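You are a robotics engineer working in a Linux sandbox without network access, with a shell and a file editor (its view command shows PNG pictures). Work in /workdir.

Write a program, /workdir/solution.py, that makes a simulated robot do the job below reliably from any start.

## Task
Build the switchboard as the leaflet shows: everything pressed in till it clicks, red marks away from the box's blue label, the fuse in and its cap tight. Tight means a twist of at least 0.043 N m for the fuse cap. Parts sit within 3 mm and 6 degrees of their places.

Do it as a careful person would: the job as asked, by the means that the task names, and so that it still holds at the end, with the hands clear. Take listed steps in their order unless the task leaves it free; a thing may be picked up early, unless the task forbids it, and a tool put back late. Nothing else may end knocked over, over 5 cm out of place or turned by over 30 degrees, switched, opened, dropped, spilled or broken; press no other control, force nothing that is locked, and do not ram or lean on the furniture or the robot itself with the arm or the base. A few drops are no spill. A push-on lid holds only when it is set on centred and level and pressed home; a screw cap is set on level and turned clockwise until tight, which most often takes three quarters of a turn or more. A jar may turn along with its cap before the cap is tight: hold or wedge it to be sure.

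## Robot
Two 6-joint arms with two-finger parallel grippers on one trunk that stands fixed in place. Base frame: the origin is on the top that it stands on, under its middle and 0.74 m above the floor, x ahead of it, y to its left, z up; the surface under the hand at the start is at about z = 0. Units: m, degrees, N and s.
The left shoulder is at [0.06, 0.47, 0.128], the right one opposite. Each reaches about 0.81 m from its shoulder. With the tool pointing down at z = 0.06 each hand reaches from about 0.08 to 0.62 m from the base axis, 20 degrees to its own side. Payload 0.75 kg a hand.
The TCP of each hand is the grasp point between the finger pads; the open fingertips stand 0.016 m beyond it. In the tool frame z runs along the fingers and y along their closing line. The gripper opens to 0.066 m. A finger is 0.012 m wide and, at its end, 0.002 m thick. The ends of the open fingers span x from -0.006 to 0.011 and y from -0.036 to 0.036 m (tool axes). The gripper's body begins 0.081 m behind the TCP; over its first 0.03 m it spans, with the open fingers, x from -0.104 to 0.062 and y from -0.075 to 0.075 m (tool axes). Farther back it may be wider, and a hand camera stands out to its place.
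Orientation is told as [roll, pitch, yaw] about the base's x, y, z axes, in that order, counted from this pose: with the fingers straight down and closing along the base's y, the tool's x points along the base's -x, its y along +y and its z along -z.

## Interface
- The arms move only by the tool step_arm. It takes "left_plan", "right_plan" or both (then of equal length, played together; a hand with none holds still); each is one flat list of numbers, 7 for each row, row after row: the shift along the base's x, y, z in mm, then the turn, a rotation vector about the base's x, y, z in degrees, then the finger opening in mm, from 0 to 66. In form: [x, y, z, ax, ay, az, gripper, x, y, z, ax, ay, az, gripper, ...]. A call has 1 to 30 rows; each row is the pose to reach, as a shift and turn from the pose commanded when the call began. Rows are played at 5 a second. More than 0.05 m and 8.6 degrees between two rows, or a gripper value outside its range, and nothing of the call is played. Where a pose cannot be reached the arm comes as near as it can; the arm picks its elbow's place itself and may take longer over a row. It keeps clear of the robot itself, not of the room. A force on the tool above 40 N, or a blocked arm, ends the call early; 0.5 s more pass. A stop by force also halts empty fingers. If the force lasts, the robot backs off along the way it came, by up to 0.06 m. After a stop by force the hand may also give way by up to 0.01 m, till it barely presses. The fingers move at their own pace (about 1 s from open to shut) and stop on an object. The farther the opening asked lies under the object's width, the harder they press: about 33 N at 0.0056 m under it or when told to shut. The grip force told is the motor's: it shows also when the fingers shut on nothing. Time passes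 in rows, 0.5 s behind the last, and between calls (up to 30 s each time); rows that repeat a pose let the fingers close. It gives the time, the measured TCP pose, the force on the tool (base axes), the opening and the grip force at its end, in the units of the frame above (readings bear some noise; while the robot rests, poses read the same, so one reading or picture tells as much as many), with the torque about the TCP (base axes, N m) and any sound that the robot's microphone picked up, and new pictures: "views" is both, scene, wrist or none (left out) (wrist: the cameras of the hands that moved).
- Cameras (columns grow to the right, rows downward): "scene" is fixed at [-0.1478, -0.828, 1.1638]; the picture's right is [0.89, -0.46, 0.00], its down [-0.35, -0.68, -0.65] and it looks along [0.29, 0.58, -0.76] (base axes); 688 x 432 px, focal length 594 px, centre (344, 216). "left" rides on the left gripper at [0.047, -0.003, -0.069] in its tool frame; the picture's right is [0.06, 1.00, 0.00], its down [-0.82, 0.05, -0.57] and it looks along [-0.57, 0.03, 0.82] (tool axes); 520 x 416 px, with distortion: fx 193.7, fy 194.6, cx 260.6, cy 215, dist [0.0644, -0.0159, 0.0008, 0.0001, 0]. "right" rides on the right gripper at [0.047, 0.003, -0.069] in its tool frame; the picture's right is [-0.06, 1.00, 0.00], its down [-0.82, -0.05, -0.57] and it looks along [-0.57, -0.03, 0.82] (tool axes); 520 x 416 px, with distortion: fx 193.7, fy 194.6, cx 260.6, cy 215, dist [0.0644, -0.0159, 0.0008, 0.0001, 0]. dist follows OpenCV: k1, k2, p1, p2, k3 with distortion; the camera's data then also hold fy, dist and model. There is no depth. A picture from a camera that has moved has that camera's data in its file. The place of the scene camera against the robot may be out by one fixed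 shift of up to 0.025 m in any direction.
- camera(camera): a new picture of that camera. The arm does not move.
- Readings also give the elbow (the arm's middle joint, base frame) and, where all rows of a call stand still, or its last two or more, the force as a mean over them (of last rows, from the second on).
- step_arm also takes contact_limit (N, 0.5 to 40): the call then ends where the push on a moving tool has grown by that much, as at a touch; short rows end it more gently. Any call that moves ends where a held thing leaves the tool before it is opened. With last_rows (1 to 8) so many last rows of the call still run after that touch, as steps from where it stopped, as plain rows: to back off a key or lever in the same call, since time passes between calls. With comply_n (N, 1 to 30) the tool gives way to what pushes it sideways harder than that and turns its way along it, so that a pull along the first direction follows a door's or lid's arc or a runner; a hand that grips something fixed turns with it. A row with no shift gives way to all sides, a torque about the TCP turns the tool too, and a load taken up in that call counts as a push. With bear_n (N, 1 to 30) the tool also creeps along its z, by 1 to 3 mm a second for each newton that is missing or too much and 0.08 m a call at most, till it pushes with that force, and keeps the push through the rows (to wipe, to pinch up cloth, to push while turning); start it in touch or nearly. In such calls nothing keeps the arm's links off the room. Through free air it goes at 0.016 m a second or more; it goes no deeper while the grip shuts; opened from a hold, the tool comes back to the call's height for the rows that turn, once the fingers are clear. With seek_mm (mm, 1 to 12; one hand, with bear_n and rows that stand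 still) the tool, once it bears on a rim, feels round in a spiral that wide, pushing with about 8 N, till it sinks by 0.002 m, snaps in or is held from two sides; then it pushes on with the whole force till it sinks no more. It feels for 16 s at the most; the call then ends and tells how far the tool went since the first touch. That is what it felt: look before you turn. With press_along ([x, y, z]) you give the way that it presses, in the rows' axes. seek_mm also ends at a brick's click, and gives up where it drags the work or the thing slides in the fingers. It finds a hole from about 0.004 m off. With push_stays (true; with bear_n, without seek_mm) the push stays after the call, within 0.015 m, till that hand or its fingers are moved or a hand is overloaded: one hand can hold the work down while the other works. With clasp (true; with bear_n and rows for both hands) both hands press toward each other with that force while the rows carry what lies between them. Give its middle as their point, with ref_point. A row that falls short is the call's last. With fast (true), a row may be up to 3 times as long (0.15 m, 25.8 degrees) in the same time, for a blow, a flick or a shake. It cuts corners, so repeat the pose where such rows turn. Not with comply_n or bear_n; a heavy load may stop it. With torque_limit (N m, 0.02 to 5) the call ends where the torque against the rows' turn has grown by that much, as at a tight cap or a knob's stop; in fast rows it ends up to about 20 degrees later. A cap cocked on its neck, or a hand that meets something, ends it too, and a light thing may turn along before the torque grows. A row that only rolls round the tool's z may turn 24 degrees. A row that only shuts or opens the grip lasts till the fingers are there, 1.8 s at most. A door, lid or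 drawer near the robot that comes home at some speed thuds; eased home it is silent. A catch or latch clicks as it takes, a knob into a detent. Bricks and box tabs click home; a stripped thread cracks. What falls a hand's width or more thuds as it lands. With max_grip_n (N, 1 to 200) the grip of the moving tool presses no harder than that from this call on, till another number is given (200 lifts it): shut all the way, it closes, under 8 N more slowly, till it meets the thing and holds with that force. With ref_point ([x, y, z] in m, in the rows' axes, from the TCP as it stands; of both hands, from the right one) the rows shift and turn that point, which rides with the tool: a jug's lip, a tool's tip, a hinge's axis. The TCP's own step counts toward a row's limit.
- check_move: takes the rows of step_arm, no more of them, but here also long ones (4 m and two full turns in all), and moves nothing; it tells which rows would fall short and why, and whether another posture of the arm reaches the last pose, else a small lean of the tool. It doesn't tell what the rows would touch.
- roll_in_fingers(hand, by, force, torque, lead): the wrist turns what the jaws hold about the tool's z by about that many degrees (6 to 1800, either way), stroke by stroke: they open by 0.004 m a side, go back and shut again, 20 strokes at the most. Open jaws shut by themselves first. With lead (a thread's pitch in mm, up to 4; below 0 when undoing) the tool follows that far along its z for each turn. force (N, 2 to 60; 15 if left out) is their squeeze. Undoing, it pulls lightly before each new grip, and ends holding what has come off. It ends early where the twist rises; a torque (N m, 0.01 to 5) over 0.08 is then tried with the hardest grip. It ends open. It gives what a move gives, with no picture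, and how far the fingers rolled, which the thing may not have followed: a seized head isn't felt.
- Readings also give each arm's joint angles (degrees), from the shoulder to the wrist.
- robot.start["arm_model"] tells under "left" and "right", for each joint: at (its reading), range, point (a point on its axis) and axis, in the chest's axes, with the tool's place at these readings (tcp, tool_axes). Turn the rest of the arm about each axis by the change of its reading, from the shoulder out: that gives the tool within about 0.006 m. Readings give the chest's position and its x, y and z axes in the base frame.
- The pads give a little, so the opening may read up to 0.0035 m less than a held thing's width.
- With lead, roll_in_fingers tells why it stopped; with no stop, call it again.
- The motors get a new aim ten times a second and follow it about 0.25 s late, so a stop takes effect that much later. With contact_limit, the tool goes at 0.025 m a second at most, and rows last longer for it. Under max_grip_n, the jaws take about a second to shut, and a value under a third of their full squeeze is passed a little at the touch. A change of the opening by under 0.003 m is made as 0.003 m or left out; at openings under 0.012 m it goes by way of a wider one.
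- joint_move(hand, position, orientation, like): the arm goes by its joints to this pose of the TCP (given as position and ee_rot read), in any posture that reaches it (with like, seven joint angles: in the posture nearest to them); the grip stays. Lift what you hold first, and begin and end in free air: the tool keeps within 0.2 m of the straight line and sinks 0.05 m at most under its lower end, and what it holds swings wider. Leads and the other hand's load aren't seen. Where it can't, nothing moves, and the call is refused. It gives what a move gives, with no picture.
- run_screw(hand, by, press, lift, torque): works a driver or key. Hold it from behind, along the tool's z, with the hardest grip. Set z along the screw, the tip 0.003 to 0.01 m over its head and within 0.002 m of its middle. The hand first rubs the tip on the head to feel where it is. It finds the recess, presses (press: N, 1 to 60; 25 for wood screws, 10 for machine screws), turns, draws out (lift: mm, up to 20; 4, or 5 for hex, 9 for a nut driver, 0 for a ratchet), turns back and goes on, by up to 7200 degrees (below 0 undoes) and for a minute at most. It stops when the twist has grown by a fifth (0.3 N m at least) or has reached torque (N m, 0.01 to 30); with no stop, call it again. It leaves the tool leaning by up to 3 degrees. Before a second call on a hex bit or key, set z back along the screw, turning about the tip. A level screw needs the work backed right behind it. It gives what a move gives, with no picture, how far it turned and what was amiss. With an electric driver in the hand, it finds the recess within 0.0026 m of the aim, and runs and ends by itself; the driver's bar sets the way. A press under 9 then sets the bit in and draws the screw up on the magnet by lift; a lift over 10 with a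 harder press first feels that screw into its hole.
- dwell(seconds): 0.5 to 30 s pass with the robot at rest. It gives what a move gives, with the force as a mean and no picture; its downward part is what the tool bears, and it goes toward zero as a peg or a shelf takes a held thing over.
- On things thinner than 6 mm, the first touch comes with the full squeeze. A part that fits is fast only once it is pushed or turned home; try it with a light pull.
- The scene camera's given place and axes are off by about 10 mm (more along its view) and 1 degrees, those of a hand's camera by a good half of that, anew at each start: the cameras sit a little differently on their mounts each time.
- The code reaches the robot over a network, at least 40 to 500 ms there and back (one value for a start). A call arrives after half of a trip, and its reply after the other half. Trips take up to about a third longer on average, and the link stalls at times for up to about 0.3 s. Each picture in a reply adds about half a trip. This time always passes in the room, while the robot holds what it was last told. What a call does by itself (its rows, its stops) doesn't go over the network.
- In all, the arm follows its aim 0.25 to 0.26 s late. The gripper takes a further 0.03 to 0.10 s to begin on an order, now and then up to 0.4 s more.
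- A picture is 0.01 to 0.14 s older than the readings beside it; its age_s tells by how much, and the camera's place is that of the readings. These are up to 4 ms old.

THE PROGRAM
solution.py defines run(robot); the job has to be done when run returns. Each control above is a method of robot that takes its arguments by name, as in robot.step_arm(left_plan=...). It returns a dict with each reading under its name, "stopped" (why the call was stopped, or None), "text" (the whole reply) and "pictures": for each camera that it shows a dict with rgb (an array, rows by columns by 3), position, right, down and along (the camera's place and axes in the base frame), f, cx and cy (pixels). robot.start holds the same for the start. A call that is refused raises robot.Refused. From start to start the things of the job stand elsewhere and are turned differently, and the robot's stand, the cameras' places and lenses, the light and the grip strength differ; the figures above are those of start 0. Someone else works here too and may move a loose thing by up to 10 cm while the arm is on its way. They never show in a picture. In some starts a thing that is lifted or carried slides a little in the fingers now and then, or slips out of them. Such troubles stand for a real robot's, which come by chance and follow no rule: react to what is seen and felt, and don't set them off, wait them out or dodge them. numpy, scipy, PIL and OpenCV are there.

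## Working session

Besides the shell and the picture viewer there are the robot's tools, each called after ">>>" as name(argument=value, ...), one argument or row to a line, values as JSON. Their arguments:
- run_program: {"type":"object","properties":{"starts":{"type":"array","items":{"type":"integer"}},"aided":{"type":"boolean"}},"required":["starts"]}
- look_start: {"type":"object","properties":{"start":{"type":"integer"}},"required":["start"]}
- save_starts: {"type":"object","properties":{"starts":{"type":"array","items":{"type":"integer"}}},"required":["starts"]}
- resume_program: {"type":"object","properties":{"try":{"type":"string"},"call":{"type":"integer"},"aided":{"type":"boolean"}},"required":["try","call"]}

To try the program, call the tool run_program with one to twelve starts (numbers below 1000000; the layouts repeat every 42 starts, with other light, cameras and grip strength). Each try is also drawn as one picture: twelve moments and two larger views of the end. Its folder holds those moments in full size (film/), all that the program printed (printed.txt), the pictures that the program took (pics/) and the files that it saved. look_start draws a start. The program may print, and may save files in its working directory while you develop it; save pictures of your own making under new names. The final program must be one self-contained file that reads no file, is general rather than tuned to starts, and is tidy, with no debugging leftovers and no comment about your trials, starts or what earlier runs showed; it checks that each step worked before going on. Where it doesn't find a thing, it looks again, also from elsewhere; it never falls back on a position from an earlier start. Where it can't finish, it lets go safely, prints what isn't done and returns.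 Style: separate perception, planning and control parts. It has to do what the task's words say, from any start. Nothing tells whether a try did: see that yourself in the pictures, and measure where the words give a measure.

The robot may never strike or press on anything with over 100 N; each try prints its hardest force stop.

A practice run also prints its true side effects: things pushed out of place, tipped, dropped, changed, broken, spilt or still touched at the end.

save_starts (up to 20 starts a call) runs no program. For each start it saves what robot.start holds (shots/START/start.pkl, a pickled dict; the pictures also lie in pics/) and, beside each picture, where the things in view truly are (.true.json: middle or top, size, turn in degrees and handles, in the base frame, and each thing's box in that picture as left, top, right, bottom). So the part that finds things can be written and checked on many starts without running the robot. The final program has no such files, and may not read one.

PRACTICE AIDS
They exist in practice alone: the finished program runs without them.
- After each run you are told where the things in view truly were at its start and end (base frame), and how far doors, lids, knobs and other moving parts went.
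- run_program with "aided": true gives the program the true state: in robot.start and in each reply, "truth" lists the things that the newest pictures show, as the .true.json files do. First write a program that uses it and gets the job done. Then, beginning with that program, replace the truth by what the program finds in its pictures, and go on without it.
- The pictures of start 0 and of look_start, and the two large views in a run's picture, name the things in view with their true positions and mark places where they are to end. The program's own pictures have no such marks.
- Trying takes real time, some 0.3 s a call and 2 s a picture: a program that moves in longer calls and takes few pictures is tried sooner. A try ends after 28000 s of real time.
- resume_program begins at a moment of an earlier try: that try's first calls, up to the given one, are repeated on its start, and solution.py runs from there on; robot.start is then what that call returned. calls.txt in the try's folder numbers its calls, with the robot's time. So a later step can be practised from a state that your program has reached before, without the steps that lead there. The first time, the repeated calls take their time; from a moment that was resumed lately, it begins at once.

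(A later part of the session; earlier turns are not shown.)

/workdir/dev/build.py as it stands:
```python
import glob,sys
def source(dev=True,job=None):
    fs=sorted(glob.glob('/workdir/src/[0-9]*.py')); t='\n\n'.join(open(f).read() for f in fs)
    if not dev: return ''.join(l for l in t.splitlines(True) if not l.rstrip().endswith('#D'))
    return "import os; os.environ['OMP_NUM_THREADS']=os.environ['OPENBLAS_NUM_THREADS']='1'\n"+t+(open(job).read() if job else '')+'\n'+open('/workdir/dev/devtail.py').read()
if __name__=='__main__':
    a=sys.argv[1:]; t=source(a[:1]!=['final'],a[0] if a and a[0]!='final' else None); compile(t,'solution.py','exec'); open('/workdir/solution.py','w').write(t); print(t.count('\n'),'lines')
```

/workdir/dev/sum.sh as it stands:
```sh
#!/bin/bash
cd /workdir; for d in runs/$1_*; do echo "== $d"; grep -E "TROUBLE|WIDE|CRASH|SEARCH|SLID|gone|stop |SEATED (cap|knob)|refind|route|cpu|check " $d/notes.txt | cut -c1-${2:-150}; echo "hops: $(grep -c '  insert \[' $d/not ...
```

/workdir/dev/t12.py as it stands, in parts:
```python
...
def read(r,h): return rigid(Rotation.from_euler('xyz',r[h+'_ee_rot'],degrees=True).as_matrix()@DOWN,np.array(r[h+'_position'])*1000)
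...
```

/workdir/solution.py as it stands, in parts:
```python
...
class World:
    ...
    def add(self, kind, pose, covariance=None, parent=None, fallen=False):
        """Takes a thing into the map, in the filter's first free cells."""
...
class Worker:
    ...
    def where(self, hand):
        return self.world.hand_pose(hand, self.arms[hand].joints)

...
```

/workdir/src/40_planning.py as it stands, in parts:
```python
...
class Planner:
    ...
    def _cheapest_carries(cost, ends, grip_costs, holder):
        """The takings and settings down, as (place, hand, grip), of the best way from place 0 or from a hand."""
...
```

>>> run_program(
  starts=[397,398,399,400,401,402,403,404,405,406,407,408],
)

```text
start 397: the program ran to its end; ended at 1917 s after 1122 calls; force stops 0; side effects: none; picture: runs/061_start397/film.png
truly, at the start (base frame, m): switchboard box middle [0.354, 0.085, 0.02], turned -7.0 degrees; cartridge fuse middle [0.237, -0.248, 0.021], turned -118.0 degrees; switch module middle [0.14, 0.098, 0.011], turned 7.0 degrees; socket module middle [0.079, -0.257, 0.016], turned -77.0 degrees; switch module middle [0.327, 0.413, 0.011], turned 172.0 degrees; socket module middle [0.154, -0.183, 0.016], turned -6.0 degrees; fuse holder module middle [0.469, 0.221, 0.011], turned 131.0 degrees; pilot light module middle [0.302, 0.276, 0.01], turned 179.0 degrees; switch module middle [0.061, 0.229, 0.011], turned 33.0 degrees; bell push module middle [0.226, 0.343, 0.01], turned 80.0 degrees; fan regulator module middle [0.193, -0.094, 0.021], turned -51.0 degrees; regulator knob middle [0.154, -0.265, 0.008], turned 61.0 degrees; fuse cap middle [0.521, -0.247, 0.009], turned -153.0 degrees; cover frame middle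 [0.482, 0.384, 0.004], turned 105.0 degrees; cover frame middle [0.307, -0.109, 0.004], turned -125.0 degrees; fuse block middle [0.237, -0.248, 0.008], turned -118.0 degrees
truly, at the end (base frame, m): switchboard box middle [0.352, 0.085, 0.02], turned -6.0 degrees; switch module middle [0.3, 0.13, 0.035], turned -6.0 degrees; socket module middle [0.401, 0.119, 0.034], turned -6.0 degrees; switch module middle [0.337, 0.047, 0.036], turned -6.0 degrees; socket module middle [0.334, 0.126, 0.034], turned -6.0 degrees; fuse holder module middle [0.292, 0.052, 0.036], turned 174.0 degrees; pilot light module middle [0.314, 0.05, 0.034], turned -6.0 degrees; switch module middle [0.367, 0.122, 0.036], turned -6.0 degrees; bell push module middle [0.359, 0.045, 0.035], turned -6.0 degrees; fan regulator module middle [0.393, 0.041, 0.039], turned -6.0 degrees; regulator knob middle [0.393, 0.041, 0.058], turned -6.0 degrees; fuse cap middle [0.292, 0.052, 0.058], turned 174.0 degrees; cover frame middle [0.348, 0.046, 0.044], turned -6.0 degrees; cover frame middle [0.356, 0.123, 0.044], turned 174.0 degrees; lamp oil bowl middle [0.33, 0.565, 0.012], turned -90.0 degrees; wide lamp collar middle [0.21, 0.57, 0.006], turned -90.0 degrees

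start 398: the program ran to its end; ended at 1710 s after 979 calls; force stops 0; side effects: none; picture: runs/061_start398/film.png
truly, at the start (base frame, m): switchboard box middle [0.411, -0.243, 0.02], turned -88.0 degrees; cartridge fuse middle [0.359, -0.48, 0.021], turned -125.0 degrees; switch module middle [0.305, -0.011, 0.011], turned 75.0 degrees; socket module middle [0.225, -0.413, 0.016], turned -139.0 degrees; switch module middle [0.201, -0.242, 0.011], turned -21.0 degrees; socket module middle [0.163, -0.603, 0.016], turned 0.0 degrees; fuse holder module middle [0.175, 0.007, 0.011], turned -155.0 degrees; pilot light module middle [0.463, -0.03, 0.01], turned 5.0 degrees; switch module middle [0.243, -0.094, 0.011], turned -173.0 degrees; bell push module middle [0.204, -0.16, 0.01], turned -173.0 degrees; fan regulator module middle [0.374, -0.601, 0.021], turned 100.0 degrees; regulator knob middle [0.259, -0.352, 0.008], turned -92.0 degrees; fuse cap middle [0.424, -0.365, 0.009], turned 178.0 degrees; cover frame middle [0.263, 0.191, 0.004], turned 156.0 degrees; cover frame middle [0.478, -0.472, 0.004], turned -120.0 degrees; lamp finial middle [0.4, 0.425, 0.024], turned -90.0 degrees
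truly, at the end (base frame, m): switchboard box middle [0.41, -0.244, 0.02], turned -88.0 degrees; switch module middle [0.447, -0.186, 0.036], turned -88.0 degrees; socket module middle [0.448, -0.22, 0.034], turned -88.0 degrees; switch module middle [0.37, -0.234, 0.035], turned -88.0 degrees; socket module middle [0.45, -0.287, 0.034], turned -88.0 degrees; fuse holder module middle [0.368, -0.189, 0.036], turned 92.0 degrees; pilot light module middle [0.369, -0.211, 0.035], turned -88.0 degrees; switch module middle [0.449, -0.254, 0.036], turned -88.0 degrees; bell push module middle [0.371, -0.256, 0.035], turned -88.0 degrees; fan regulator module middle [0.372, -0.29, 0.039], turned -88.0 degrees; regulator knob middle [0.372, -0.29, 0.058], turned -88.0 degrees; fuse cap middle [0.368, -0.189, 0.058], turned -62.0 degrees; cover frame middle [0.371, -0.245, 0.044], turned 92.0 degrees; cover frame middle [0.449, -0.243, 0.044], turned 92.0 degrees; fuse block middle [0.359, -0.48, 0.008], turned -125.0 degrees; lamp finial middle [0.4, 0.425, 0.024], turned -90.0 degrees

start 399: the program ran to its end; ended at 1843 s after 1086 calls; force stops 0; side effects: none; picture: runs/061_start399/film.png
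truly, at the start (base frame, m): switchboard box middle [0.387, 0.0, 0.02], turned -91.0 degrees; cartridge fuse middle [0.363, -0.23, 0.021], turned -122.0 degrees; switch module middle [0.512, -0.057, 0.011], turned -43.0 degrees; socket module middle [0.139, -0.147, 0.016], turned 80.0 degrees; switch module middle [0.468, 0.18, 0.011], turned 90.0 degrees; socket module middle [0.495, -0.136, 0.016], turned -176.0 degrees; fuse holder module middle [0.16, 0.044, 0.011], turned -19.0 degrees; pilot light module middle [0.128, 0.276, 0.01], turned 65.0 degrees; switch module middle [0.29, 0.37, 0.011], turned 29.0 degrees; bell push module middle [0.386, 0.19, 0.01], turned 11.0 degrees; fan regulator module middle [0.271, -0.369, 0.021], turned 103.0 degrees; regulator knob middle [0.242, -0.189, 0.008], turned -71.0 degrees; fuse cap middle [0.388, -0.134, 0.009], turned -8.0 degrees; cover frame middle [0.457, 0.33, 0.004], turned -60.0 degrees; cover frame middle [0.489, -0.308, 0.004], turned 3.0 degrees; fuse block middle [0.363, -0.23, 0.008], turned -122.0 degrees
truly, at the end (base frame, m): switchboard box middle [0.386, 0.0, 0.02], turned -91.0 degrees; switch module middle [0.347, 0.012, 0.035], turned -92.0 degrees; socket module middle [0.426, 0.022, 0.034], turned -91.0 degrees; switch module middle [0.425, -0.012, 0.036], turned -92.0 degrees; socket module middle [0.424, -0.046, 0.034], turned -91.0 degrees; fuse holder module middle [0.348, 0.057, 0.036], turned 89.0 degrees; pilot light module middle [0.348, 0.035, 0.034], turned -91.0 degrees; switch module middle [0.427, 0.056, 0.036], turned -91.0 degrees; bell push module middle [0.347, -0.01, 0.035], turned -92.0 degrees; fan regulator module middle [0.346, -0.044, 0.039], turned -92.0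 degrees; regulator knob middle [0.346, -0.044, 0.058], turned -91.0 degrees; fuse cap middle [0.348, 0.057, 0.058], turned 12.0 degrees; cover frame middle [0.347, 0.001, 0.044], turned -91.0 degrees; cover frame middle [0.425, -0.001, 0.044], turned -91.0 degrees; wide lamp collar middle [0.26, 0.52, 0.006], turned -90.0 degrees; long lamp stem middle [0.26, 0.6, 0.04], turned -90.0 degrees

start 400: the program ran to its end; ended at 1948 s after 1067 calls; force stops 0; side effects: none; picture: runs/061_start400/film.png
truly, at the start (base frame, m): switchboard box middle [0.345, 0.057, 0.02], turned -87.0 degrees; cartridge fuse middle [0.47, -0.244, 0.021], turned -111.0 degrees; switch module middle [0.478, 0.114, 0.011], turned 173.0 degrees; socket module middle [0.212, -0.334, 0.016], turned 30.0 degrees; switch module middle [0.394, 0.266, 0.011], turned -178.0 degrees; socket module middle [0.291, -0.251, 0.016], turned 146.0 degrees; fuse holder module middle [0.214, 0.131, 0.011], turned 23.0 degrees; pilot light module middle [0.108, 0.12, 0.01], turned -40.0 degrees; switch module middle [0.315, 0.236, 0.011], turned -131.0 degrees; bell push module middle [0.324, 0.46, 0.01], turned -49.0 degrees; fan regulator module middle [0.218, -0.161, 0.021], turned 129.0 degrees; regulator knob middle [0.464, 0.041, 0.008], turned -57.0 degrees; fuse cap middle [0.12, -0.27, 0.009], turned 169.0 degrees; cover frame middle [0.552, 0.335, 0.004], turned 180.0 degrees; cover frame middle [0.383, -0.138, 0.004], turned 154.0 degrees; fuse block middle [0.47, -0.244, 0.008], turned -111.0 degrees
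truly, at the end (base frame, m): switchboard box middle [0.343, 0.056, 0.02], turned -93.0 degrees; switch module middle [0.304, 0.069, 0.035], turned -93.0 degrees; socket module middle [0.38, 0.009, 0.034], turned -93.0 degrees; switch module middle [0.381, 0.043, 0.036], turned -93.0 degrees; socket module middle [0.383, 0.076, 0.034], turned -93.0 degrees; fuse holder module middle [0.306, 0.114, 0.036], turned -93.0 degrees; pilot light module middle [0.305, 0.091, 0.034], turned 87.0 degrees; switch module middle [0.384, 0.11, 0.036], turned -93.0 degrees; bell push module middle [0.303, 0.046, 0.035], turned -93.0 degrees; fan regulator module middle [0.302, 0.012, 0.039], turned -93.0 degrees; regulator knob middle [0.302, 0.012, 0.058], turned -92.0 degrees; fuse cap middle [0.306, 0.114, 0.058], turned -103.0 degrees; cover frame middle [0.304, 0.057, 0.044], turned -93.0 degrees; cover frame middle [0.382, 0.054, 0.044], turned 88.0 degrees; wide lamp collar middle [0.26, 0.57, 0.006], turned -90.0 degrees; lamp oil bowl middle [0.38, 0.565, 0.012], turned -90.0 degrees

start 401: the program ran to its end; ended at 2358 s after 1500 calls; force stops 0; side effects: none; picture: runs/061_start401/film.png
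truly, at the start (base frame, m): switchboard box middle [0.448, -0.008, 0.02], turned 179.0 degrees; cartridge fuse middle [0.406, -0.293, 0.021], turned -57.0 degrees; switch module middle [0.168, -0.052, 0.011], turned 40.0 degrees; socket module middle [0.245, -0.373, 0.016], turned -112.0 degrees; switch module middle [0.256, 0.163, 0.011], turned -32.0 degrees; socket module middle [0.303, -0.023, 0.016], turned 130.0 degrees; fuse holder module middle [0.258, 0.054, 0.011], turned 90.0 degrees; pilot light module middle [0.35, 0.372, 0.01], turned -103.0 degrees; switch module middle [0.262, 0.271, 0.011], turned -177.0 degrees; bell push module middle [0.465, 0.135, 0.01], turned -50.0 degrees; fan regulator module middle [0.329, -0.498, 0.021], turned -68.0 degrees; regulator knob middle [0.228, -0.197, 0.008], turned 58.0 degrees; fuse cap middle [0.431, -0.166, 0.009], turned -124.0 degrees; cover frame middle [0.357, 0.257, 0.004], turned 82.0 degrees; cover frame middle [0.549, -0.359, 0.004], turned 46.0 degrees; fuse block middle [0.406, -0.293, 0.008], turned -57.0 degrees
truly, at the end (base frame, m): switchboard box middle [0.447, -0.006, 0.02], turned 179.0 degrees; switch module middle [0.435, -0.045, 0.035], turned 179.0 degrees; socket module middle [0.402, -0.045, 0.034], turned 179.0 degrees; switch module middle [0.503, -0.046, 0.035], turned 179.0 degrees; socket module middle [0.469, -0.046, 0.034], turned 179.0 degrees; fuse holder module middle [0.504, 0.032, 0.036], turned 179.0 degrees; pilot light module middle [0.481, 0.032, 0.034], turned 179.0 degrees; switch module middle [0.459, 0.033, 0.036], turned 179.0 degrees; bell push module middle [0.436, 0.033, 0.035], turned 179.0 degrees; fan regulator module middle [0.403, 0.033, 0.039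], turned 179.0 degrees; regulator knob middle [0.403, 0.033, 0.058], turned 180.0 degrees; fuse cap middle [0.504, 0.032, 0.058], turned -60.0 degrees; cover frame middle [0.448, 0.033, 0.044], turned 179.0 degrees; cover frame middle [0.447, -0.045, 0.044], turned 179.0 degrees; long lamp stem middle [0.26, 0.55, 0.04], turned -90.0 degrees; wide lamp collar middle [0.26, 0.47, 0.006], turned -90.0 degrees

start 402: the program ran to its end; ended at 2004 s after 1019 calls; force stops 0; side effects: none; picture: runs/061_start402/film.png
truly, at the start (base frame, m): switchboard box middle [0.345, -0.051, 0.02], turned -2.0 degrees; cartridge fuse middle [0.277, -0.341, 0.021], turned -88.0 degrees; switch module middle [0.406, 0.086, 0.011], turned 139.0 degrees; socket module middle [0.53, -0.262, 0.016], turned 7.0 degrees; switch module middle [0.285, 0.189, 0.011], turned -19.0 degrees; socket module middle [0.2, -0.243, 0.016], turned -79.0 degrees; fuse holder module middle [0.296, 0.103, 0.011], turned 45.0 degrees; pilot light module middle [0.237, 0.352, 0.01], turned 50.0 degrees; switch module middle [0.122, 0.128, 0.011], turned -117.0 degrees; bell push module middle [0.193, -0.034, 0.01], turned 62.0 degrees; fan regulator module middle [0.398, -0.461, 0.021], turned -5.0 degrees; regulator knob middle [0.313, -0.218, 0.008], turned 170.0 degrees; fuse cap middle [0.148, 0.028, 0.009], turned 70.0 degrees; cover frame middle [0.397, 0.334, 0.004], turned -129.0 degrees; cover frame middle [0.408, -0.245, 0.004], turned 77.0 degrees; fuse block middle [0.277, -0.341, 0.008], turned -88.0 degrees
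truly, at the end (base frame, m): switchboard box middle [0.346, -0.05, 0.02], turned -4.0 degrees; switch module middle [0.359, -0.012, 0.036], turned -4.0 degrees; socket module middle [0.326, -0.01, 0.034], turned -4.0 degrees; switch module middle [0.332, -0.089, 0.035], turned -4.0 degrees; socket module middle [0.393, -0.014, 0.034], turned -4.0 degrees; fuse holder module middle [0.287, -0.086, 0.036], turned -4.0 degrees; pilot light module middle [0.309, -0.087, 0.034], turned 176.0 degrees; switch module middle [0.292, -0.007, 0.036], turned -4.0 degrees; bell push module middle [0.354, -0.09, 0.035], turned -4.0 degrees; fan regulator module middle [0.388, -0.092, 0.039], turned -4.0 degrees; regulator knob middle [0.388, -0.092, 0.058], turned -4.0 degrees; fuse cap middle [0.287, -0.086, 0.058], turned -154.0 degrees; cover frame middle [0.343, -0.089, 0.044], turned -4.0 degrees; cover frame middle [0.348, -0.011, 0.044], turned -4.0 degrees; lamp oil bowl middle [0.33, 0.515, 0.012], turned -90.0 degrees; wide lamp collar middle [0.21, 0.52, 0.006], turned -90.0 degrees

start 403: the program ran to its end; ended at 2403 s after 1176 calls; force stops 0; side effects: none; picture: runs/061_start403/film.png
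truly, at the start (base frame, m): switchboard box middle [0.393, 0.108, 0.02], turned -178.0 degrees; cartridge fuse middle [0.43, -0.265, 0.021], turned -54.0 degrees; switch module middle [0.567, 0.271, 0.011], turned -25.0 degrees; socket module middle [0.317, -0.425, 0.016], turned 121.0 degrees; switch module middle [0.282, 0.322, 0.011], turned -54.0 degrees; socket module middle [0.239, -0.191, 0.016], turned -98.0 degrees; fuse holder module middle [0.125, 0.27, 0.011], turned 76.0 degrees; pilot light module middle [0.155, -0.023, 0.01], turned 19.0 degrees; switch module middle [0.255, 0.42, 0.011], turned 52.0 degrees; bell push module middle [0.211, 0.13, 0.01], turned -13.0 degrees; fan regulator module middle [0.197, -0.36, 0.021], turned 46.0 degrees; regulator knob middle [0.305, -0.06, 0.008], turned -133.0 degrees; fuse cap middle [0.336, -0.13, 0.009], turned 9.0 degrees; cover frame middle [0.438, 0.311, 0.004], turned -48.0 degrees; cover frame middle [0.476, -0.101, 0.004], turned 105.0 degrees; fuse block middle [0.43, -0.265, 0.008], turned -54.0 degrees
truly, at the end (base frame, m): switchboard box middle [0.393, 0.109, 0.02], turned -179.0 degrees; switch module middle [0.45, 0.071, 0.036], turned -179.0 degrees; socket module middle [0.349, 0.069, 0.034], turned -179.0 degrees; switch module middle [0.403, 0.148, 0.035], turned -179.0 degrees; socket module middle [0.416, 0.07, 0.034], turned -179.0 degrees; fuse holder module middle [0.448, 0.149, 0.036], turned 1.0 degrees; pilot light module middle [0.426, 0.149, 0.034], turned -179.0 degrees; switch module middle [0.383, 0.069, 0.036], turned -179.0 degrees; bell push module middle [0.381, 0.148, 0.035], turned -179.0 degrees; fan regulator module middle [0.347, 0.147, 0.039], turned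 -179.0 degrees; regulator knob middle [0.347, 0.147, 0.058], turned -178.0 degrees; fuse cap middle [0.448, 0.149, 0.058], turned 167.0 degrees; cover frame middle [0.394, 0.07, 0.044], turned -179.0 degrees; cover frame middle [0.392, 0.148, 0.044], turned -179.0 degrees; wide lamp collar middle [0.26, 0.52, 0.006], turned -90.0 degrees; long lamp stem middle [0.26, 0.6, 0.04], turned -90.0 degrees

start 404: the program ran to its end; ended at 1985 s after 988 calls; force stops 0; side effects: none; picture: runs/061_start404/film.png
truly, at the start (base frame, m): switchboard box middle [0.348, -0.002, 0.02], turned -91.0 degrees; cartridge fuse middle [0.367, -0.254, 0.021], turned -70.0 degrees; switch module middle [0.293, 0.309, 0.011], turned 29.0 degrees; socket module middle [0.317, -0.435, 0.016], turned -44.0 degrees; switch module middle [0.16, 0.017, 0.011], turned -22.0 degrees; socket module middle [0.107, -0.287, 0.016], turned 37.0 degrees; fuse holder module middle [0.36, -0.169, 0.011], turned 1.0 degrees; pilot light module middle [0.53, 0.276, 0.01], turned 129.0 degrees; switch module middle [0.428, 0.339, 0.011], turned -66.0 degrees; bell push module middle [0.161, 0.303, 0.01], turned 85.0 degrees; fan regulator module middle [0.218, -0.089, 0.021], turned -28.0 degrees; regulator knob middle [0.28, -0.261, 0.008], turned 82.0 degrees; fuse cap middle [0.234, -0.165, 0.009], turned 34.0 degrees; cover frame middle [0.505, -0.015, 0.004], turned -90.0 degrees; cover frame middle [0.484, -0.219, 0.004], turned 54.0 degrees; fuse block middle [0.367, -0.254, 0.008], turned -70.0 degrees
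truly, at the end (base frame, m): switchboard box middle [0.348, -0.004, 0.02], turned -92.0 degrees; switch module middle [0.389, 0.051, 0.036], turned -92.0 degrees; socket module middle [0.388, 0.017, 0.034], turned -92.0 degrees; switch module middle [0.387, -0.016, 0.036], turned -92.0 degrees; socket module middle [0.386, -0.05, 0.034], turned -92.0 degrees; fuse holder module middle [0.31, 0.053, 0.036], turned 88.0 degrees; pilot light module middle [0.31, 0.031, 0.034], turned -92.0 degrees; switch module middle [0.309, 0.008, 0.035], turned -92.0 degrees; bell push module middle [0.309, -0.014, 0.035], turned -92.0 degrees; fan regulator module middle [0.308, -0.048, 0.039], turned -92.0 degrees; regulator knob middle [0.308, -0.048, 0.058], turned -92.0 degrees; fuse cap middle [0.31, 0.053, 0.058], turned -113.0 degrees; cover frame middle [0.387, -0.005, 0.044], turned -91.0 degrees; cover frame middle [0.309, -0.003, 0.044], turned 89.0 degrees; wide lamp collar middle [0.26, 0.52, 0.006], turned -90.0 degrees; long lamp stem middle [0.26, 0.6, 0.04], turned -90.0 degrees

start 405: the program ran to its end; ended at 2125 s after 998 calls; force stops 0; side effects: none; picture: runs/061_start405/film.png
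truly, at the start (base frame, m): switchboard box middle [0.31, -0.05, 0.02], turned -90.0 degrees; cartridge fuse middle [0.231, -0.271, 0.021], turned -120.0 degrees; switch module middle [0.305, 0.222, 0.011], turned 129.0 degrees; socket module middle [0.16, 0.123, 0.016], turned -1.0 degrees; switch module middle [0.167, -0.014, 0.011], turned -2.0 degrees; socket module middle [0.47, -0.168, 0.016], turned 99.0 degrees; fuse holder module middle [0.196, 0.36, 0.011], turned 83.0 degrees; pilot light module middle [0.463, -0.096, 0.01], turned -138.0 degrees; switch module middle [0.208, 0.267, 0.011], turned 2.0 degrees; bell push module middle [0.364, 0.123, 0.01], turned 176.0 degrees; fan regulator module middle [0.096, -0.259, 0.021], turned 87.0 degrees; regulator knob middle [0.149, -0.088, 0.008], turned -99.0 degrees; cover frame middle [0.449, 0.192, 0.004], turned -80.0 degrees; cover frame middle [0.382, -0.292, 0.004], turned 36.0 degrees; fuse block middle [0.231, -0.271, 0.008], turned -120.0 degrees; switchboard leaflet middle [0.619, -0.045, 0.133], turned -90.0 degrees
truly, at the end (base frame, m): switchboard box middle [0.307, -0.053, 0.02], turned -94.0 degrees; switch module middle [0.345, -0.067, 0.035], turned -94.0 degrees; socket module middle [0.347, -0.034, 0.034], turned -94.0 degrees; switch module middle [0.268, -0.04, 0.036], turned -94.0 degrees; socket module middle [0.343, -0.101, 0.034], turned -94.0 degrees; fuse holder module middle [0.271, 0.005, 0.036], turned -94.0 degrees; pilot light module middle [0.27, -0.017, 0.035], turned -94.0 degrees; switch module middle [0.349, 0.0, 0.035], turned -93.0 degrees; bell push module middle [0.267, -0.062, 0.035], turned -94.0 degrees; fan regulator module middle [0.265, -0.096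, 0.039], turned -94.0 degrees; regulator knob middle [0.265, -0.096, 0.058], turned -94.0 degrees; fuse cap middle [0.271, 0.005, 0.058], turned 23.0 degrees; cover frame middle [0.268, -0.051, 0.044], turned -94.0 degrees; cover frame middle [0.345, -0.056, 0.044], turned -94.0 degrees; long lamp stem middle [0.21, 0.55, 0.04], turned -90.0 degrees; lamp oil bowl middle [0.33, 0.465, 0.012], turned -90.0 degrees

start 406: the program ran to its end; ended at 1906 s after 1118 calls; force stops 0; side effects: none; picture: runs/061_start406/film.png
truly, at the start (base frame, m): switchboard box middle [0.397, -0.009, 0.02], turned -91.0 degrees; cartridge fuse middle [0.262, -0.261, 0.021], turned -125.0 degrees; switch module middle [0.129, 0.222, 0.011], turned -139.0 degrees; socket module middle [0.349, -0.173, 0.016], turned -171.0 degrees; switch module middle [0.465, 0.162, 0.011], turned -112.0 degrees; socket module middle [0.456, -0.372, 0.016], turned 174.0 degrees; fuse holder module middle [0.346, 0.177, 0.011], turned 36.0 degrees; pilot light module middle [0.269, -0.019, 0.01], turned -109.0 degrees; switch module middle [0.179, 0.038, 0.011], turned 17.0 degrees; bell push module middle [0.227, 0.149, 0.01], turned 113.0 degrees; fan regulator module middle [0.144, -0.136, 0.021], turned 78.0 degrees; regulator knob middle [0.397, -0.438, 0.008], turned 161.0 degrees; fuse cap middle [0.488, -0.171, 0.009], turned -74.0 degrees; cover frame middle [0.389, 0.33, 0.004], turned 171.0 degrees; cover frame middle [0.599, -0.253, 0.004], turned -13.0 degrees; fuse block middle [0.262, -0.261, 0.008], turned -125.0 degrees
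truly, at the end (base frame, m): switchboard box middle [0.397, -0.009, 0.02], turned -92.0 degrees; switch module middle [0.359, 0.003, 0.035], turned -92.0 degrees; socket module middle [0.437, 0.012, 0.034], turned -91.0 degrees; switch module middle [0.438, 0.046, 0.036], turned -91.0 degrees; socket module middle [0.435, -0.055, 0.034], turned -91.0 degrees; fuse holder module middle [0.359, 0.048, 0.036], turned -92.0 degrees; pilot light module middle [0.359, 0.025, 0.034], turned -91.0 degrees; switch module middle [0.436, -0.022, 0.035], turned -91.0 degrees; bell push module middle [0.358, -0.02, 0.035], turned -92.0 degrees; fan regulator module middle [0.357, -0.053, 0.039], turned -91.0 degrees; regulator knob middle [0.357, -0.053, 0.058], turned -92.0 degrees; fuse cap middle [0.359, 0.048, 0.058], turned -59.0 degrees; cover frame middle [0.358, -0.008, 0.044], turned -91.0 degrees; cover frame middle [0.436, -0.01, 0.044], turned 89.0 degrees; wide lamp collar middle [0.26, 0.52, 0.006], turned -90.0 degrees; long lamp stem middle [0.26, 0.6, 0.04], turned -90.0 degrees

start 407: the program ran to its end; ended at 1707 s after 1008 calls; force stops 0; side effects: none; picture: runs/061_start407/film.png
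truly, at the start (base frame, m): switchboard box middle [0.337, -0.069, 0.02], turned -7.0 degrees; cartridge fuse middle [0.236, -0.275, 0.021], turned -119.0 degrees; switch module middle [0.082, 0.087, 0.011], turned 70.0 degrees; socket module middle [0.059, -0.28, 0.016], turned 34.0 degrees; switch module middle [0.317, 0.21, 0.011], turned -163.0 degrees; socket module middle [0.457, -0.409, 0.016], turned 159.0 degrees; fuse holder module middle [0.149, -0.142, 0.011], turned 174.0 degrees; pilot light module middle [0.168, 0.231, 0.01], turned -154.0 degrees; switch module middle [0.194, 0.062, 0.011], turned -78.0 degrees; bell push module middle [0.281, 0.124, 0.01], turned -91.0 degrees; fan regulator module middle [0.221, -0.377, 0.021], turned 123.0 degrees; regulator knob middle [0.205, -0.447, 0.008], turned 100.0 degrees; fuse cap middle [0.483, -0.339, 0.009], turned -25.0 degrees; cover frame middle [0.437, 0.185, 0.004], turned 81.0 degrees; cover frame middle [0.358, -0.285, 0.004], turned -38.0 degrees; lamp oil bowl middle [0.33, 0.465, 0.012], turned -90.0 degrees
truly, at the end (base frame, m): switchboard box middle [0.338, -0.067, 0.02], turned -8.0 degrees; switch module middle [0.321, -0.104, 0.036], turned -8.0 degrees; socket module middle [0.388, -0.035, 0.034], turned -8.0 degrees; switch module middle [0.355, -0.03, 0.035], turned -8.0 degrees; socket module middle [0.322, -0.025, 0.034], turned -9.0 degrees; fuse holder module middle [0.277, -0.098, 0.036], turned -8.0 degrees; pilot light module middle [0.299, -0.101, 0.034], turned -8.0 degrees; switch module middle [0.288, -0.02, 0.035], turned -8.0 degrees; bell push module middle [0.344, -0.108, 0.035], turned -8.0 degrees; fan regulator module middle [0.377, -0.112, 0.039],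 turned -8.0 degrees; regulator knob middle [0.377, -0.112, 0.058], turned -8.0 degrees; fuse cap middle [0.277, -0.098, 0.058], turned -69.0 degrees; cover frame middle [0.333, -0.106, 0.044], turned 172.0 degrees; cover frame middle [0.344, -0.029, 0.044], turned -8.0 degrees; lamp oil bowl middle [0.33, 0.465, 0.012], turned -90.0 degrees; fuse block middle [0.236, -0.275, 0.008], turned -119.0 degrees

start 408: the program ran to its end; ended at 1724 s after 994 calls; force stops 0; side effects: none; picture: runs/061_start408/film.png
truly, at the start (base frame, m): switchboard box middle [0.361, -0.008, 0.02], turned -91.0 degrees; cartridge fuse middle [0.391, -0.22, 0.021], turned -80.0 degrees; switch module middle [0.455, 0.334, 0.011], turned 5.0 degrees; socket module middle [0.497, -0.052, 0.016], turned 140.0 degrees; switch module middle [0.492, 0.026, 0.011], turned -36.0 degrees; socket module middle [0.295, -0.208, 0.016], turned -16.0 degrees; fuse holder module middle [0.266, 0.217, 0.011], turned -107.0 degrees; pilot light module middle [0.231, 0.032, 0.01], turned -5.0 degrees; switch module middle [0.557, 0.338, 0.011], turned 7.0 degrees; bell push module middle [0.31, 0.409, 0.01], turned -53.0 degrees; fan regulator module middle [0.132, -0.119, 0.021], turned 76.0 degrees; regulator knob middle [0.459, -0.206, 0.008], turned 43.0 degrees; fuse cap middle [0.199, -0.143, 0.009], turned -94.0 degrees; cover frame middle [0.383, 0.214, 0.004], turned -178.0 degrees; cover frame middle [0.491, -0.368, 0.004], turned 121.0 degrees; fuse block middle [0.391, -0.22, 0.008], turned -80.0 degrees
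truly, at the end (base frame, m): switchboard box middle [0.362, -0.009, 0.02], turned -91.0 degrees; switch module middle [0.4, -0.021, 0.035], turned -91.0 degrees; socket module middle [0.4, -0.055, 0.034], turned -91.0 degrees; switch module middle [0.323, 0.003, 0.035], turned -91.0 degrees; socket module middle [0.401, 0.013, 0.034], turned -91.0 degrees; fuse holder module middle [0.324, 0.048, 0.036], turned 89.0 degrees; pilot light module middle [0.323, 0.026, 0.034], turned 89.0 degrees; switch module middle [0.402, 0.046, 0.036], turned -91.0 degrees; bell push module middle [0.322, -0.019, 0.035], turned -91.0 degrees; fan regulator module middle [0.322, -0.053, 0.039], turned -91.0 degrees; regulator knob middle [0.322, -0.053, 0.058], turned -92.0 degrees; fuse cap middle [0.324, 0.048, 0.058], turned 94.0 degrees; cover frame middle [0.323, -0.008, 0.044], turned 89.0 degrees; cover frame middle [0.401, -0.01, 0.044], turned 89.0 degrees; wide lamp collar middle [0.26, 0.52, 0.006], turned -90.0 degrees; long lamp stem middle [0.26, 0.6, 0.04], turned -90.0 degrees
```

```bash
cd /workdir; (dev/sum.sh 060 100; dev/sum.sh 061 100) | grep "==\|TROUBLE\|CRASH\|UTC"; cat runs/06[01]_*/printed.txt | head; for d in runs/06[01]_*; do echo -n "$(grep "twist" $d/notes.txt | tail -1 | awk '{print $4,$5}') | "; done; echo; grep "CHECKPOINT" runs/061_start401/notes.txt | awk '{printf "%s ",$6}'
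```

```text
== runs/060_start395
[368 p81] TROUBLE the fuse holder is not where or what it seemed 
== runs/060_start396
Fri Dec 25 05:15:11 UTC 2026
== runs/061_start397
[224 p58] TROUBLE the socket is not where or what it seemed 
== runs/061_start398
== runs/061_start399
[554 p124] TROUBLE the switch slipped out of the fingers 
== runs/061_start400
[777 p173] TROUBLE the knob is not clearly seen 
== runs/061_start401
[274 p70] TROUBLE the socket is not where or what it seemed 
== runs/061_start402
[95 p35] TROUBLE the switch slipped out of the fingers 
[497 p115] TROUBLE the hand could not get down to the switch 
== runs/061_start403
[522 p119] TROUBLE the hand could not get down to the switch 
== runs/061_start404
== runs/061_start405
[93 p34] TROUBLE the switch is not where or what it seemed 
== runs/061_start406
[483 p110] TROUBLE the pilot light is not where or what it seemed 
== runs/061_start407
== runs/061_start408
[220 p59] TROUBLE the switch is not where or what it seemed 
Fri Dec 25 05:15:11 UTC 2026
728 0.16 | 728 0.18 | 728 0.20 | 720 0.09 | 728 0.24 | 728 0.18 | 728 0.23 | 728 0.22 | 728 0.28 | 728 0.13 | 728 0.26 | 728 0.25 | 728 0.22 | 728 0.19 | 
85 152 193 270 324 392 465 534 602 644 676 709 739 764 1498 
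```

```bash
cd /workdir; python - <<'E'
import glob,numpy as np
free=[];freeb=[];last=[]
for f in glob.glob('runs/04[2-4]_*/notes.txt')+glob.glob('runs/05[5-9]_*/notes.txt')+glob.glob('runs/06*/notes.txt'):
    T=[l.split() for l in open(f) if ' twist ' in l]
    if not T: continue
    T=np.array([[float(t[3]),float(t[4]),float(t[5]),float(t[6]),float(t[8])] for t in T])
    end=T[-1,0]
    for t in T:
        if t[0]<end-50: (free if t[3]<0.01 else freeb).append(t[1])
    last.append((T[-1,1],T[-1,3],T[-1,4],end,f[5:17]))
for a in (free,freeb): print(len(a),np.mean(a).round(3),np.std(a).round(3),np.sort(a)[-6:])
last.sort(); print(last[:12]); print(last[-6:]); print(sorted(last,key=lambda l:-l[2])[:6]); print(sorted(last,key=lambda l:l[3])[:5])
E
grep "stroke" runs/061_start401/notes.txt | head -5;  grep -c "stroke" runs/061_start401/notes.txt; grep twist runs/061_start401/notes.txt | tail -4; grep -l crack runs/*/notes.txt
```

```text
190 0.005 0.014 [0.03 0.03 0.04 0.04 0.04 0.05]
526 -0.008 0.016 [0.03 0.03 0.04 0.04 0.04 0.05]
[(np.float64(0.09), np.float64(0.0), np.float64(-0.13), np.float64(720.0), '061_start398'), (np.float64(0.09), np.float64(0.0), np.float64(-0.07), np.float64(728.0), '042_start305'), (np.float64(0.09), np.float64(0.0), np.float64(0.03), np.float64(728.0), '059_start386'), (np.float64(0.09), np.float64(0.0), np.float64(0.09), np.float64(720.0), '057_start378'), (np.float64(0.1), np.float64(0.0), np.float64(-0.02), np.float64(728.0), '044_start333'), (np.float64(0.1), np.float64(0.0), np.float64(-0.01), np.float64(728.0), '044_start332'), (np.float64(0.11), np.float64(0.0), np.float64(0.03), np.float64(728.0), '056_start361'), (np.float64(0.11), np.float64(0.0), np.float64(5.35), np.float64(728.0), '057_start376'), (np.float64(0.12), np.float64(0.0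), np.float64(-0.0), np.float64(728.0), '057_start381'), (np.float64(0.12), np.float64(0.0), np.float64(0.12), np.float64(728.0), '059_start388'), (np.float64(0.13), np.float64(0.0), np.float64(0.02), np.float64(728.0), '061_start404'), (np.float64(0.13), np.float64(0.0), np.float64(0.07), np.float64(728.0), '058_start382')]
[(np.float64(0.26), np.float64(0.0), np.float64(0.38), np.float64(728.0), '043_start319'), (np.float64(0.26), np.float64(0.0), np.float64(0.58), np.float64(744.0), '042_start301'), (np.float64(0.26), np.float64(0.0), np.float64(3.32), np.float64(728.0), '061_start405'), (np.float64(0.27), np.float64(0.0), np.float64(0.91), np.float64(888.0), '059_start383'), (np.float64(0.28), np.float64(0.0), np.float64(0.03), np.float64(728.0), '061_start403'), (np.float64(0.29), np.float64(0.0), np.float64(1.35), np.float64(728.0), '059_start392')]
[(np.float64(0.2), np.float64(0.07), np.float64(7.69), np.float64(744.0), '056_start369'), (np.float64(0.13), np.float64(0.0), np.float64(6.71), np.float64(728.0), '057_start379'), (np.float64(0.2), np.float64(0.1), np.float64(6.71), np.float64(744.0), '043_start317'), (np.float64(0.13), np.float64(0.0), np.float64(6.4), np.float64(728.0), '057_start380'), (np.float64(0.23), np.float64(0.0), np.float64(6.1), np.float64(728.0), '044_start336'), (np.float64(0.11), np.float64(0.0), np.float64(5.35), np.float64(728.0), '057_start376')]
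[(np.float64(0.09), np.float64(0.0), np.float64(-0.13), np.float64(720.0), '061_start398'), (np.float64(0.09), np.float64(0.0), np.float64(0.09), np.float64(720.0), '057_start378'), (np.float64(0.23), np.float64(0.03), np.float64(0.12), np.float64(720.0), '044_start327'), (np.float64(0.09), np.float64(0.0), np.float64(-0.07), np.float64(728.0), '042_start305'), (np.float64(0.09), np.float64(0.0), np.float64(0.03), np.float64(728.0), '059_start386')]
[775 p172]   stroke right 32 [ 0.09  0.49 -0.87]
[813 p177]   stroke left 96 [ 0.38  0.   -0.92]
[890 p188]   stroke left 96 [ 0.38  0.   -0.92]
[972 p200]   stroke left 96 [ 0.38  0.   -0.92]
[1062 p213]   stroke left 96 [ 0.38  0.   -0.92]
9
[1473 p275]    twist 704 0.04 -0.00 0.10 box 0.31
[1480 p276]    twist 712 0.03 -0.00 0.10 box 0.00
[1487 p277]    twist 720 0.02 -0.00 0.10 box 0.13
[1494 p278]    twist 728 0.23 -0.00 0.10 box -0.03
```

```bash
cd /workdir; cp -r src dev/src_061; python dev/build.py final; cp solution.py dev/solution_final_a.py; grep -nE "note\(|checkpoint|fallen_case|VERBOSE|_tb|[^_.]open\(|pickle|truth|#D|import " solution.py; awk 'length>120' solution.py | wc -l; grep -n "print(" solution.py; python - <<'E'
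import ast,collections,builtins
t=open('/workdir/solution.py').read(); tree=ast.parse(t)
names=collections.Counter(); stored=set(dir(builtins))
for n in ast.walk(tree):
    if isinstance(n,ast.Name): 
        if isinstance(n.ctx,ast.Load): names[n.id]+=1
        else: stored.add(n.id)
    if isinstance(n,ast.Attribute) and isinstance(n.ctx,ast.Load): names['.'+n.attr]+=1
    if isinstance(n,(ast.FunctionDef,ast.ClassDef)): stored.add(n.name)
    if isinstance(n,ast.arg): stored.add(n.arg)
    if isinstance(n,ast.alias): stored.add(n.asname or n.name)
    if isinstance(n,ast.ExceptHandler) and n.name: stored.add(n.name)
print('undefined',[n for n in names if n[0]!='.' and n not in stored])
for n in ast.walk(tree):
    if isinstance(n,(ast.FunctionDef,ast.ClassDef)) and not names[n.name]+names['.'+n.name] and not n.name.startswith('__'): print('unused def',n.name)
    if isinstance(n,ast.Attribute) and isinstance(n.ctx,ast.Store) and not names['.'+n.attr]: print('unused attr',n.attr,n.lineno)
    if isinstance(n,ast.alias) and not names[n.asname or n.name]: print('unused import',n.name)
for n in tree.body:
    if isinstance(n,ast.Assign):
        for m in ast.walk(n):
            if isinstance(m,ast.Name) and isinstance(m.ctx,ast.Store) and not names[m.id]: print('unused global',m.id)
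for f in ast.walk(tree):
    if isinstance(f,ast.FunctionDef):
        st={m.id for m in ast.walk(f) if isinstance(m,ast.Name) and isinstance(m.ctx,ast.Store)}|{a.arg for a in f.args.args}
        ld={m.id for m in ast.walk(f) if isinstance(m,ast.Name) and isinstance(m.ctx,ast.Load)}
        u=st-ld-{'_','self'}
        if u: print('unused local',f.name,u)
E
grep -n "class Carry" -A6 solution.py; grep -n "\.cost\b" solution.py
```

```text
2753 lines
9:import contextlib
10:import functools
11:import itertools
13:import cv2
14:import numpy as np
15:from scipy import ndimage
16:from scipy.optimize import least_squares
17:from scipy.spatial import ConvexHull
18:from scipy.spatial.transform import Rotation
0
2746:                print(f'Stopped: {trouble}. Not done:', ', '.join(name for name, _ in steps[done:]))
undefined []
unused def run
unused attr cost 1541
unused global _
1537:class Carry:
1538-    """One carry of a part: with which hand and grip, and to where."""
1539-
1540-    def __init__(self, hand, grip, width, target, final, cost):
1541-        self.hand, self.grip, self.width, self.target, self.final, self.cost = hand, grip, width, target, final, cost
1542-
1543-
1541:        self.hand, self.grip, self.width, self.target, self.final, self.cost = hand, grip, width, target, final, cost
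```

```bash
cd /workdir; dev/e <<'E'
sub(L,"target, final, cost):\n        self.hand, self.grip, self.width, self.target, self.final, self.cost = hand, grip, width, target, final, cost","target, final):\n        self.hand, self.grip, self.width, self.target, self.final = hand, grip, width, target, final")
sub(L,"with which hand and grip, and to where.","with which hand and grip, to where, and whether that is its goal.")
sub(L,"steps, total = self._cheapest_carries(","steps = self._cheapest_carries(")
sub(L,"thing.kind, total, [","thing.kind, [")
sub(L,"group[index] == 1, total)","group[index] == 1)")
sub(L,"            return [], total\n","            return []\n")
sub(L,"        return steps, total\n","        return steps\n")
E
grep -n "total" src/40_planning.py | head; grep -n "_cheapest_carries\|Carry(" src/*; python dev/build.py final; cp solution.py dev/solution_final_a.py
```

```text
320:            steps, place, total = [], 0, (cost[0] + onward).min()
323:            steps, total = [(place, holder, cost.shape[2] - 1)], cost[place, holder, -1] + stages[-1][0][place]
325:        if not np.isfinite(total):
387:            total = cost + self.posture_cost(hand, poses)
388:            best = np.argsort(total)[:300]
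389:            total = total[best] + 2 * self.room_cost(shift(-15 * Z) @ poses[best], OPEN - JAW_ROOM)
390:            options += [(worth, hand, pose) for worth, pose in zip(total, poses[best]) if worth < 18]
src/40_planning.py:280:            steps = self._cheapest_carries(cost, ends, grip_costs, HANDS.index(thing.parent) if held else None)
src/40_planning.py:304:                return Carry(HANDS[side], tools[tool], widths[tool], places[index], group[index] == 1)
src/40_planning.py:307:    def _cheapest_carries(cost, ends, grip_costs, holder):
2753 lines
```

>>> run_program(
  starts=[409],
)

```text
start 409: the program ran to its end; ended at 2026 s after 1058 calls; force stops 0; side effects: none; picture: runs/062_start409/film.png
truly, at the start (base frame, m): switchboard box middle [0.258, -0.1, 0.02], turned 132.0 degrees; cartridge fuse middle [0.381, -0.414, 0.021], turned -93.0 degrees; switch module middle [0.346, 0.179, 0.011], turned -106.0 degrees; socket module middle [0.254, -0.276, 0.016], turned -27.0 degrees; switch module middle [0.483, 0.184, 0.011], turned 137.0 degrees; socket module middle [0.256, -0.46, 0.016], turned -178.0 degrees; fuse holder module middle [0.325, 0.089, 0.011], turned -109.0 degrees; pilot light module middle [0.277, 0.278, 0.01], turned -161.0 degrees; switch module middle [0.206, 0.233, 0.011], turned -87.0 degrees; bell push module middle [0.528, 0.252, 0.01], turned -8.0 degrees; fan regulator module middle [0.129, -0.325, 0.021], turned 34.0 degrees; regulator knob middle [0.472, -0.094, 0.008], turned -38.0 degrees; fuse cap middle [0.09, -0.213, 0.009], turned 25.0 degrees; cover frame middle [0.484, 0.041, 0.004], turned 103.0 degrees; cover frame middle [0.467, -0.236, 0.004], turned 129.0 degrees;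 fuse block middle [0.381, -0.414, 0.008], turned -93.0 degrees
truly, at the end (base frame, m): switchboard box middle [0.259, -0.097, 0.02], turned 126.0 degrees; cartridge fuse middle [0.323, -0.121, 0.045], turned 36.0 degrees; switch module middle [0.26, -0.166, 0.035], turned 126.0 degrees; socket module middle [0.24, -0.138, 0.034], turned 125.0 degrees; switch module middle [0.297, -0.084, 0.036], turned 126.0 degrees; socket module middle [0.201, -0.083, 0.034], turned 126.0 degrees; fuse holder module middle [0.323, -0.12, 0.036], turned -54.0 degrees; pilot light module middle [0.31, -0.102, 0.034], turned 126.0 degrees; switch module middle [0.22, -0.111, 0.036], turned 126.0 degrees; bell push module middle [0.283, -0.066, 0.035], turned 126.0 degrees; fan regulator module middle [0.264, -0.038, 0.039], turned 126.0 degrees; regulator knob middle [0.264, -0.038, 0.058], turned 127.0 degrees; fuse cap middle [0.323, -0.12, 0.058], turned 142.0 degrees; cover frame middle [0.29, -0.074, 0.044], turned 126.0 degrees; cover frame middle [0.227, -0.12, 0.044], turned 126.0 degrees; wide lamp collar middle [0.26, 0.47, 0.006], turned -90.0 degrees
```

```bash
cd /workdir; cmp solution.py dev/solution_final_a.py && echo same; wc -l solution.py; ls runs | tail -3
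```

```text
same
2753 solution.py
061_start407
061_start408
062_start409
```

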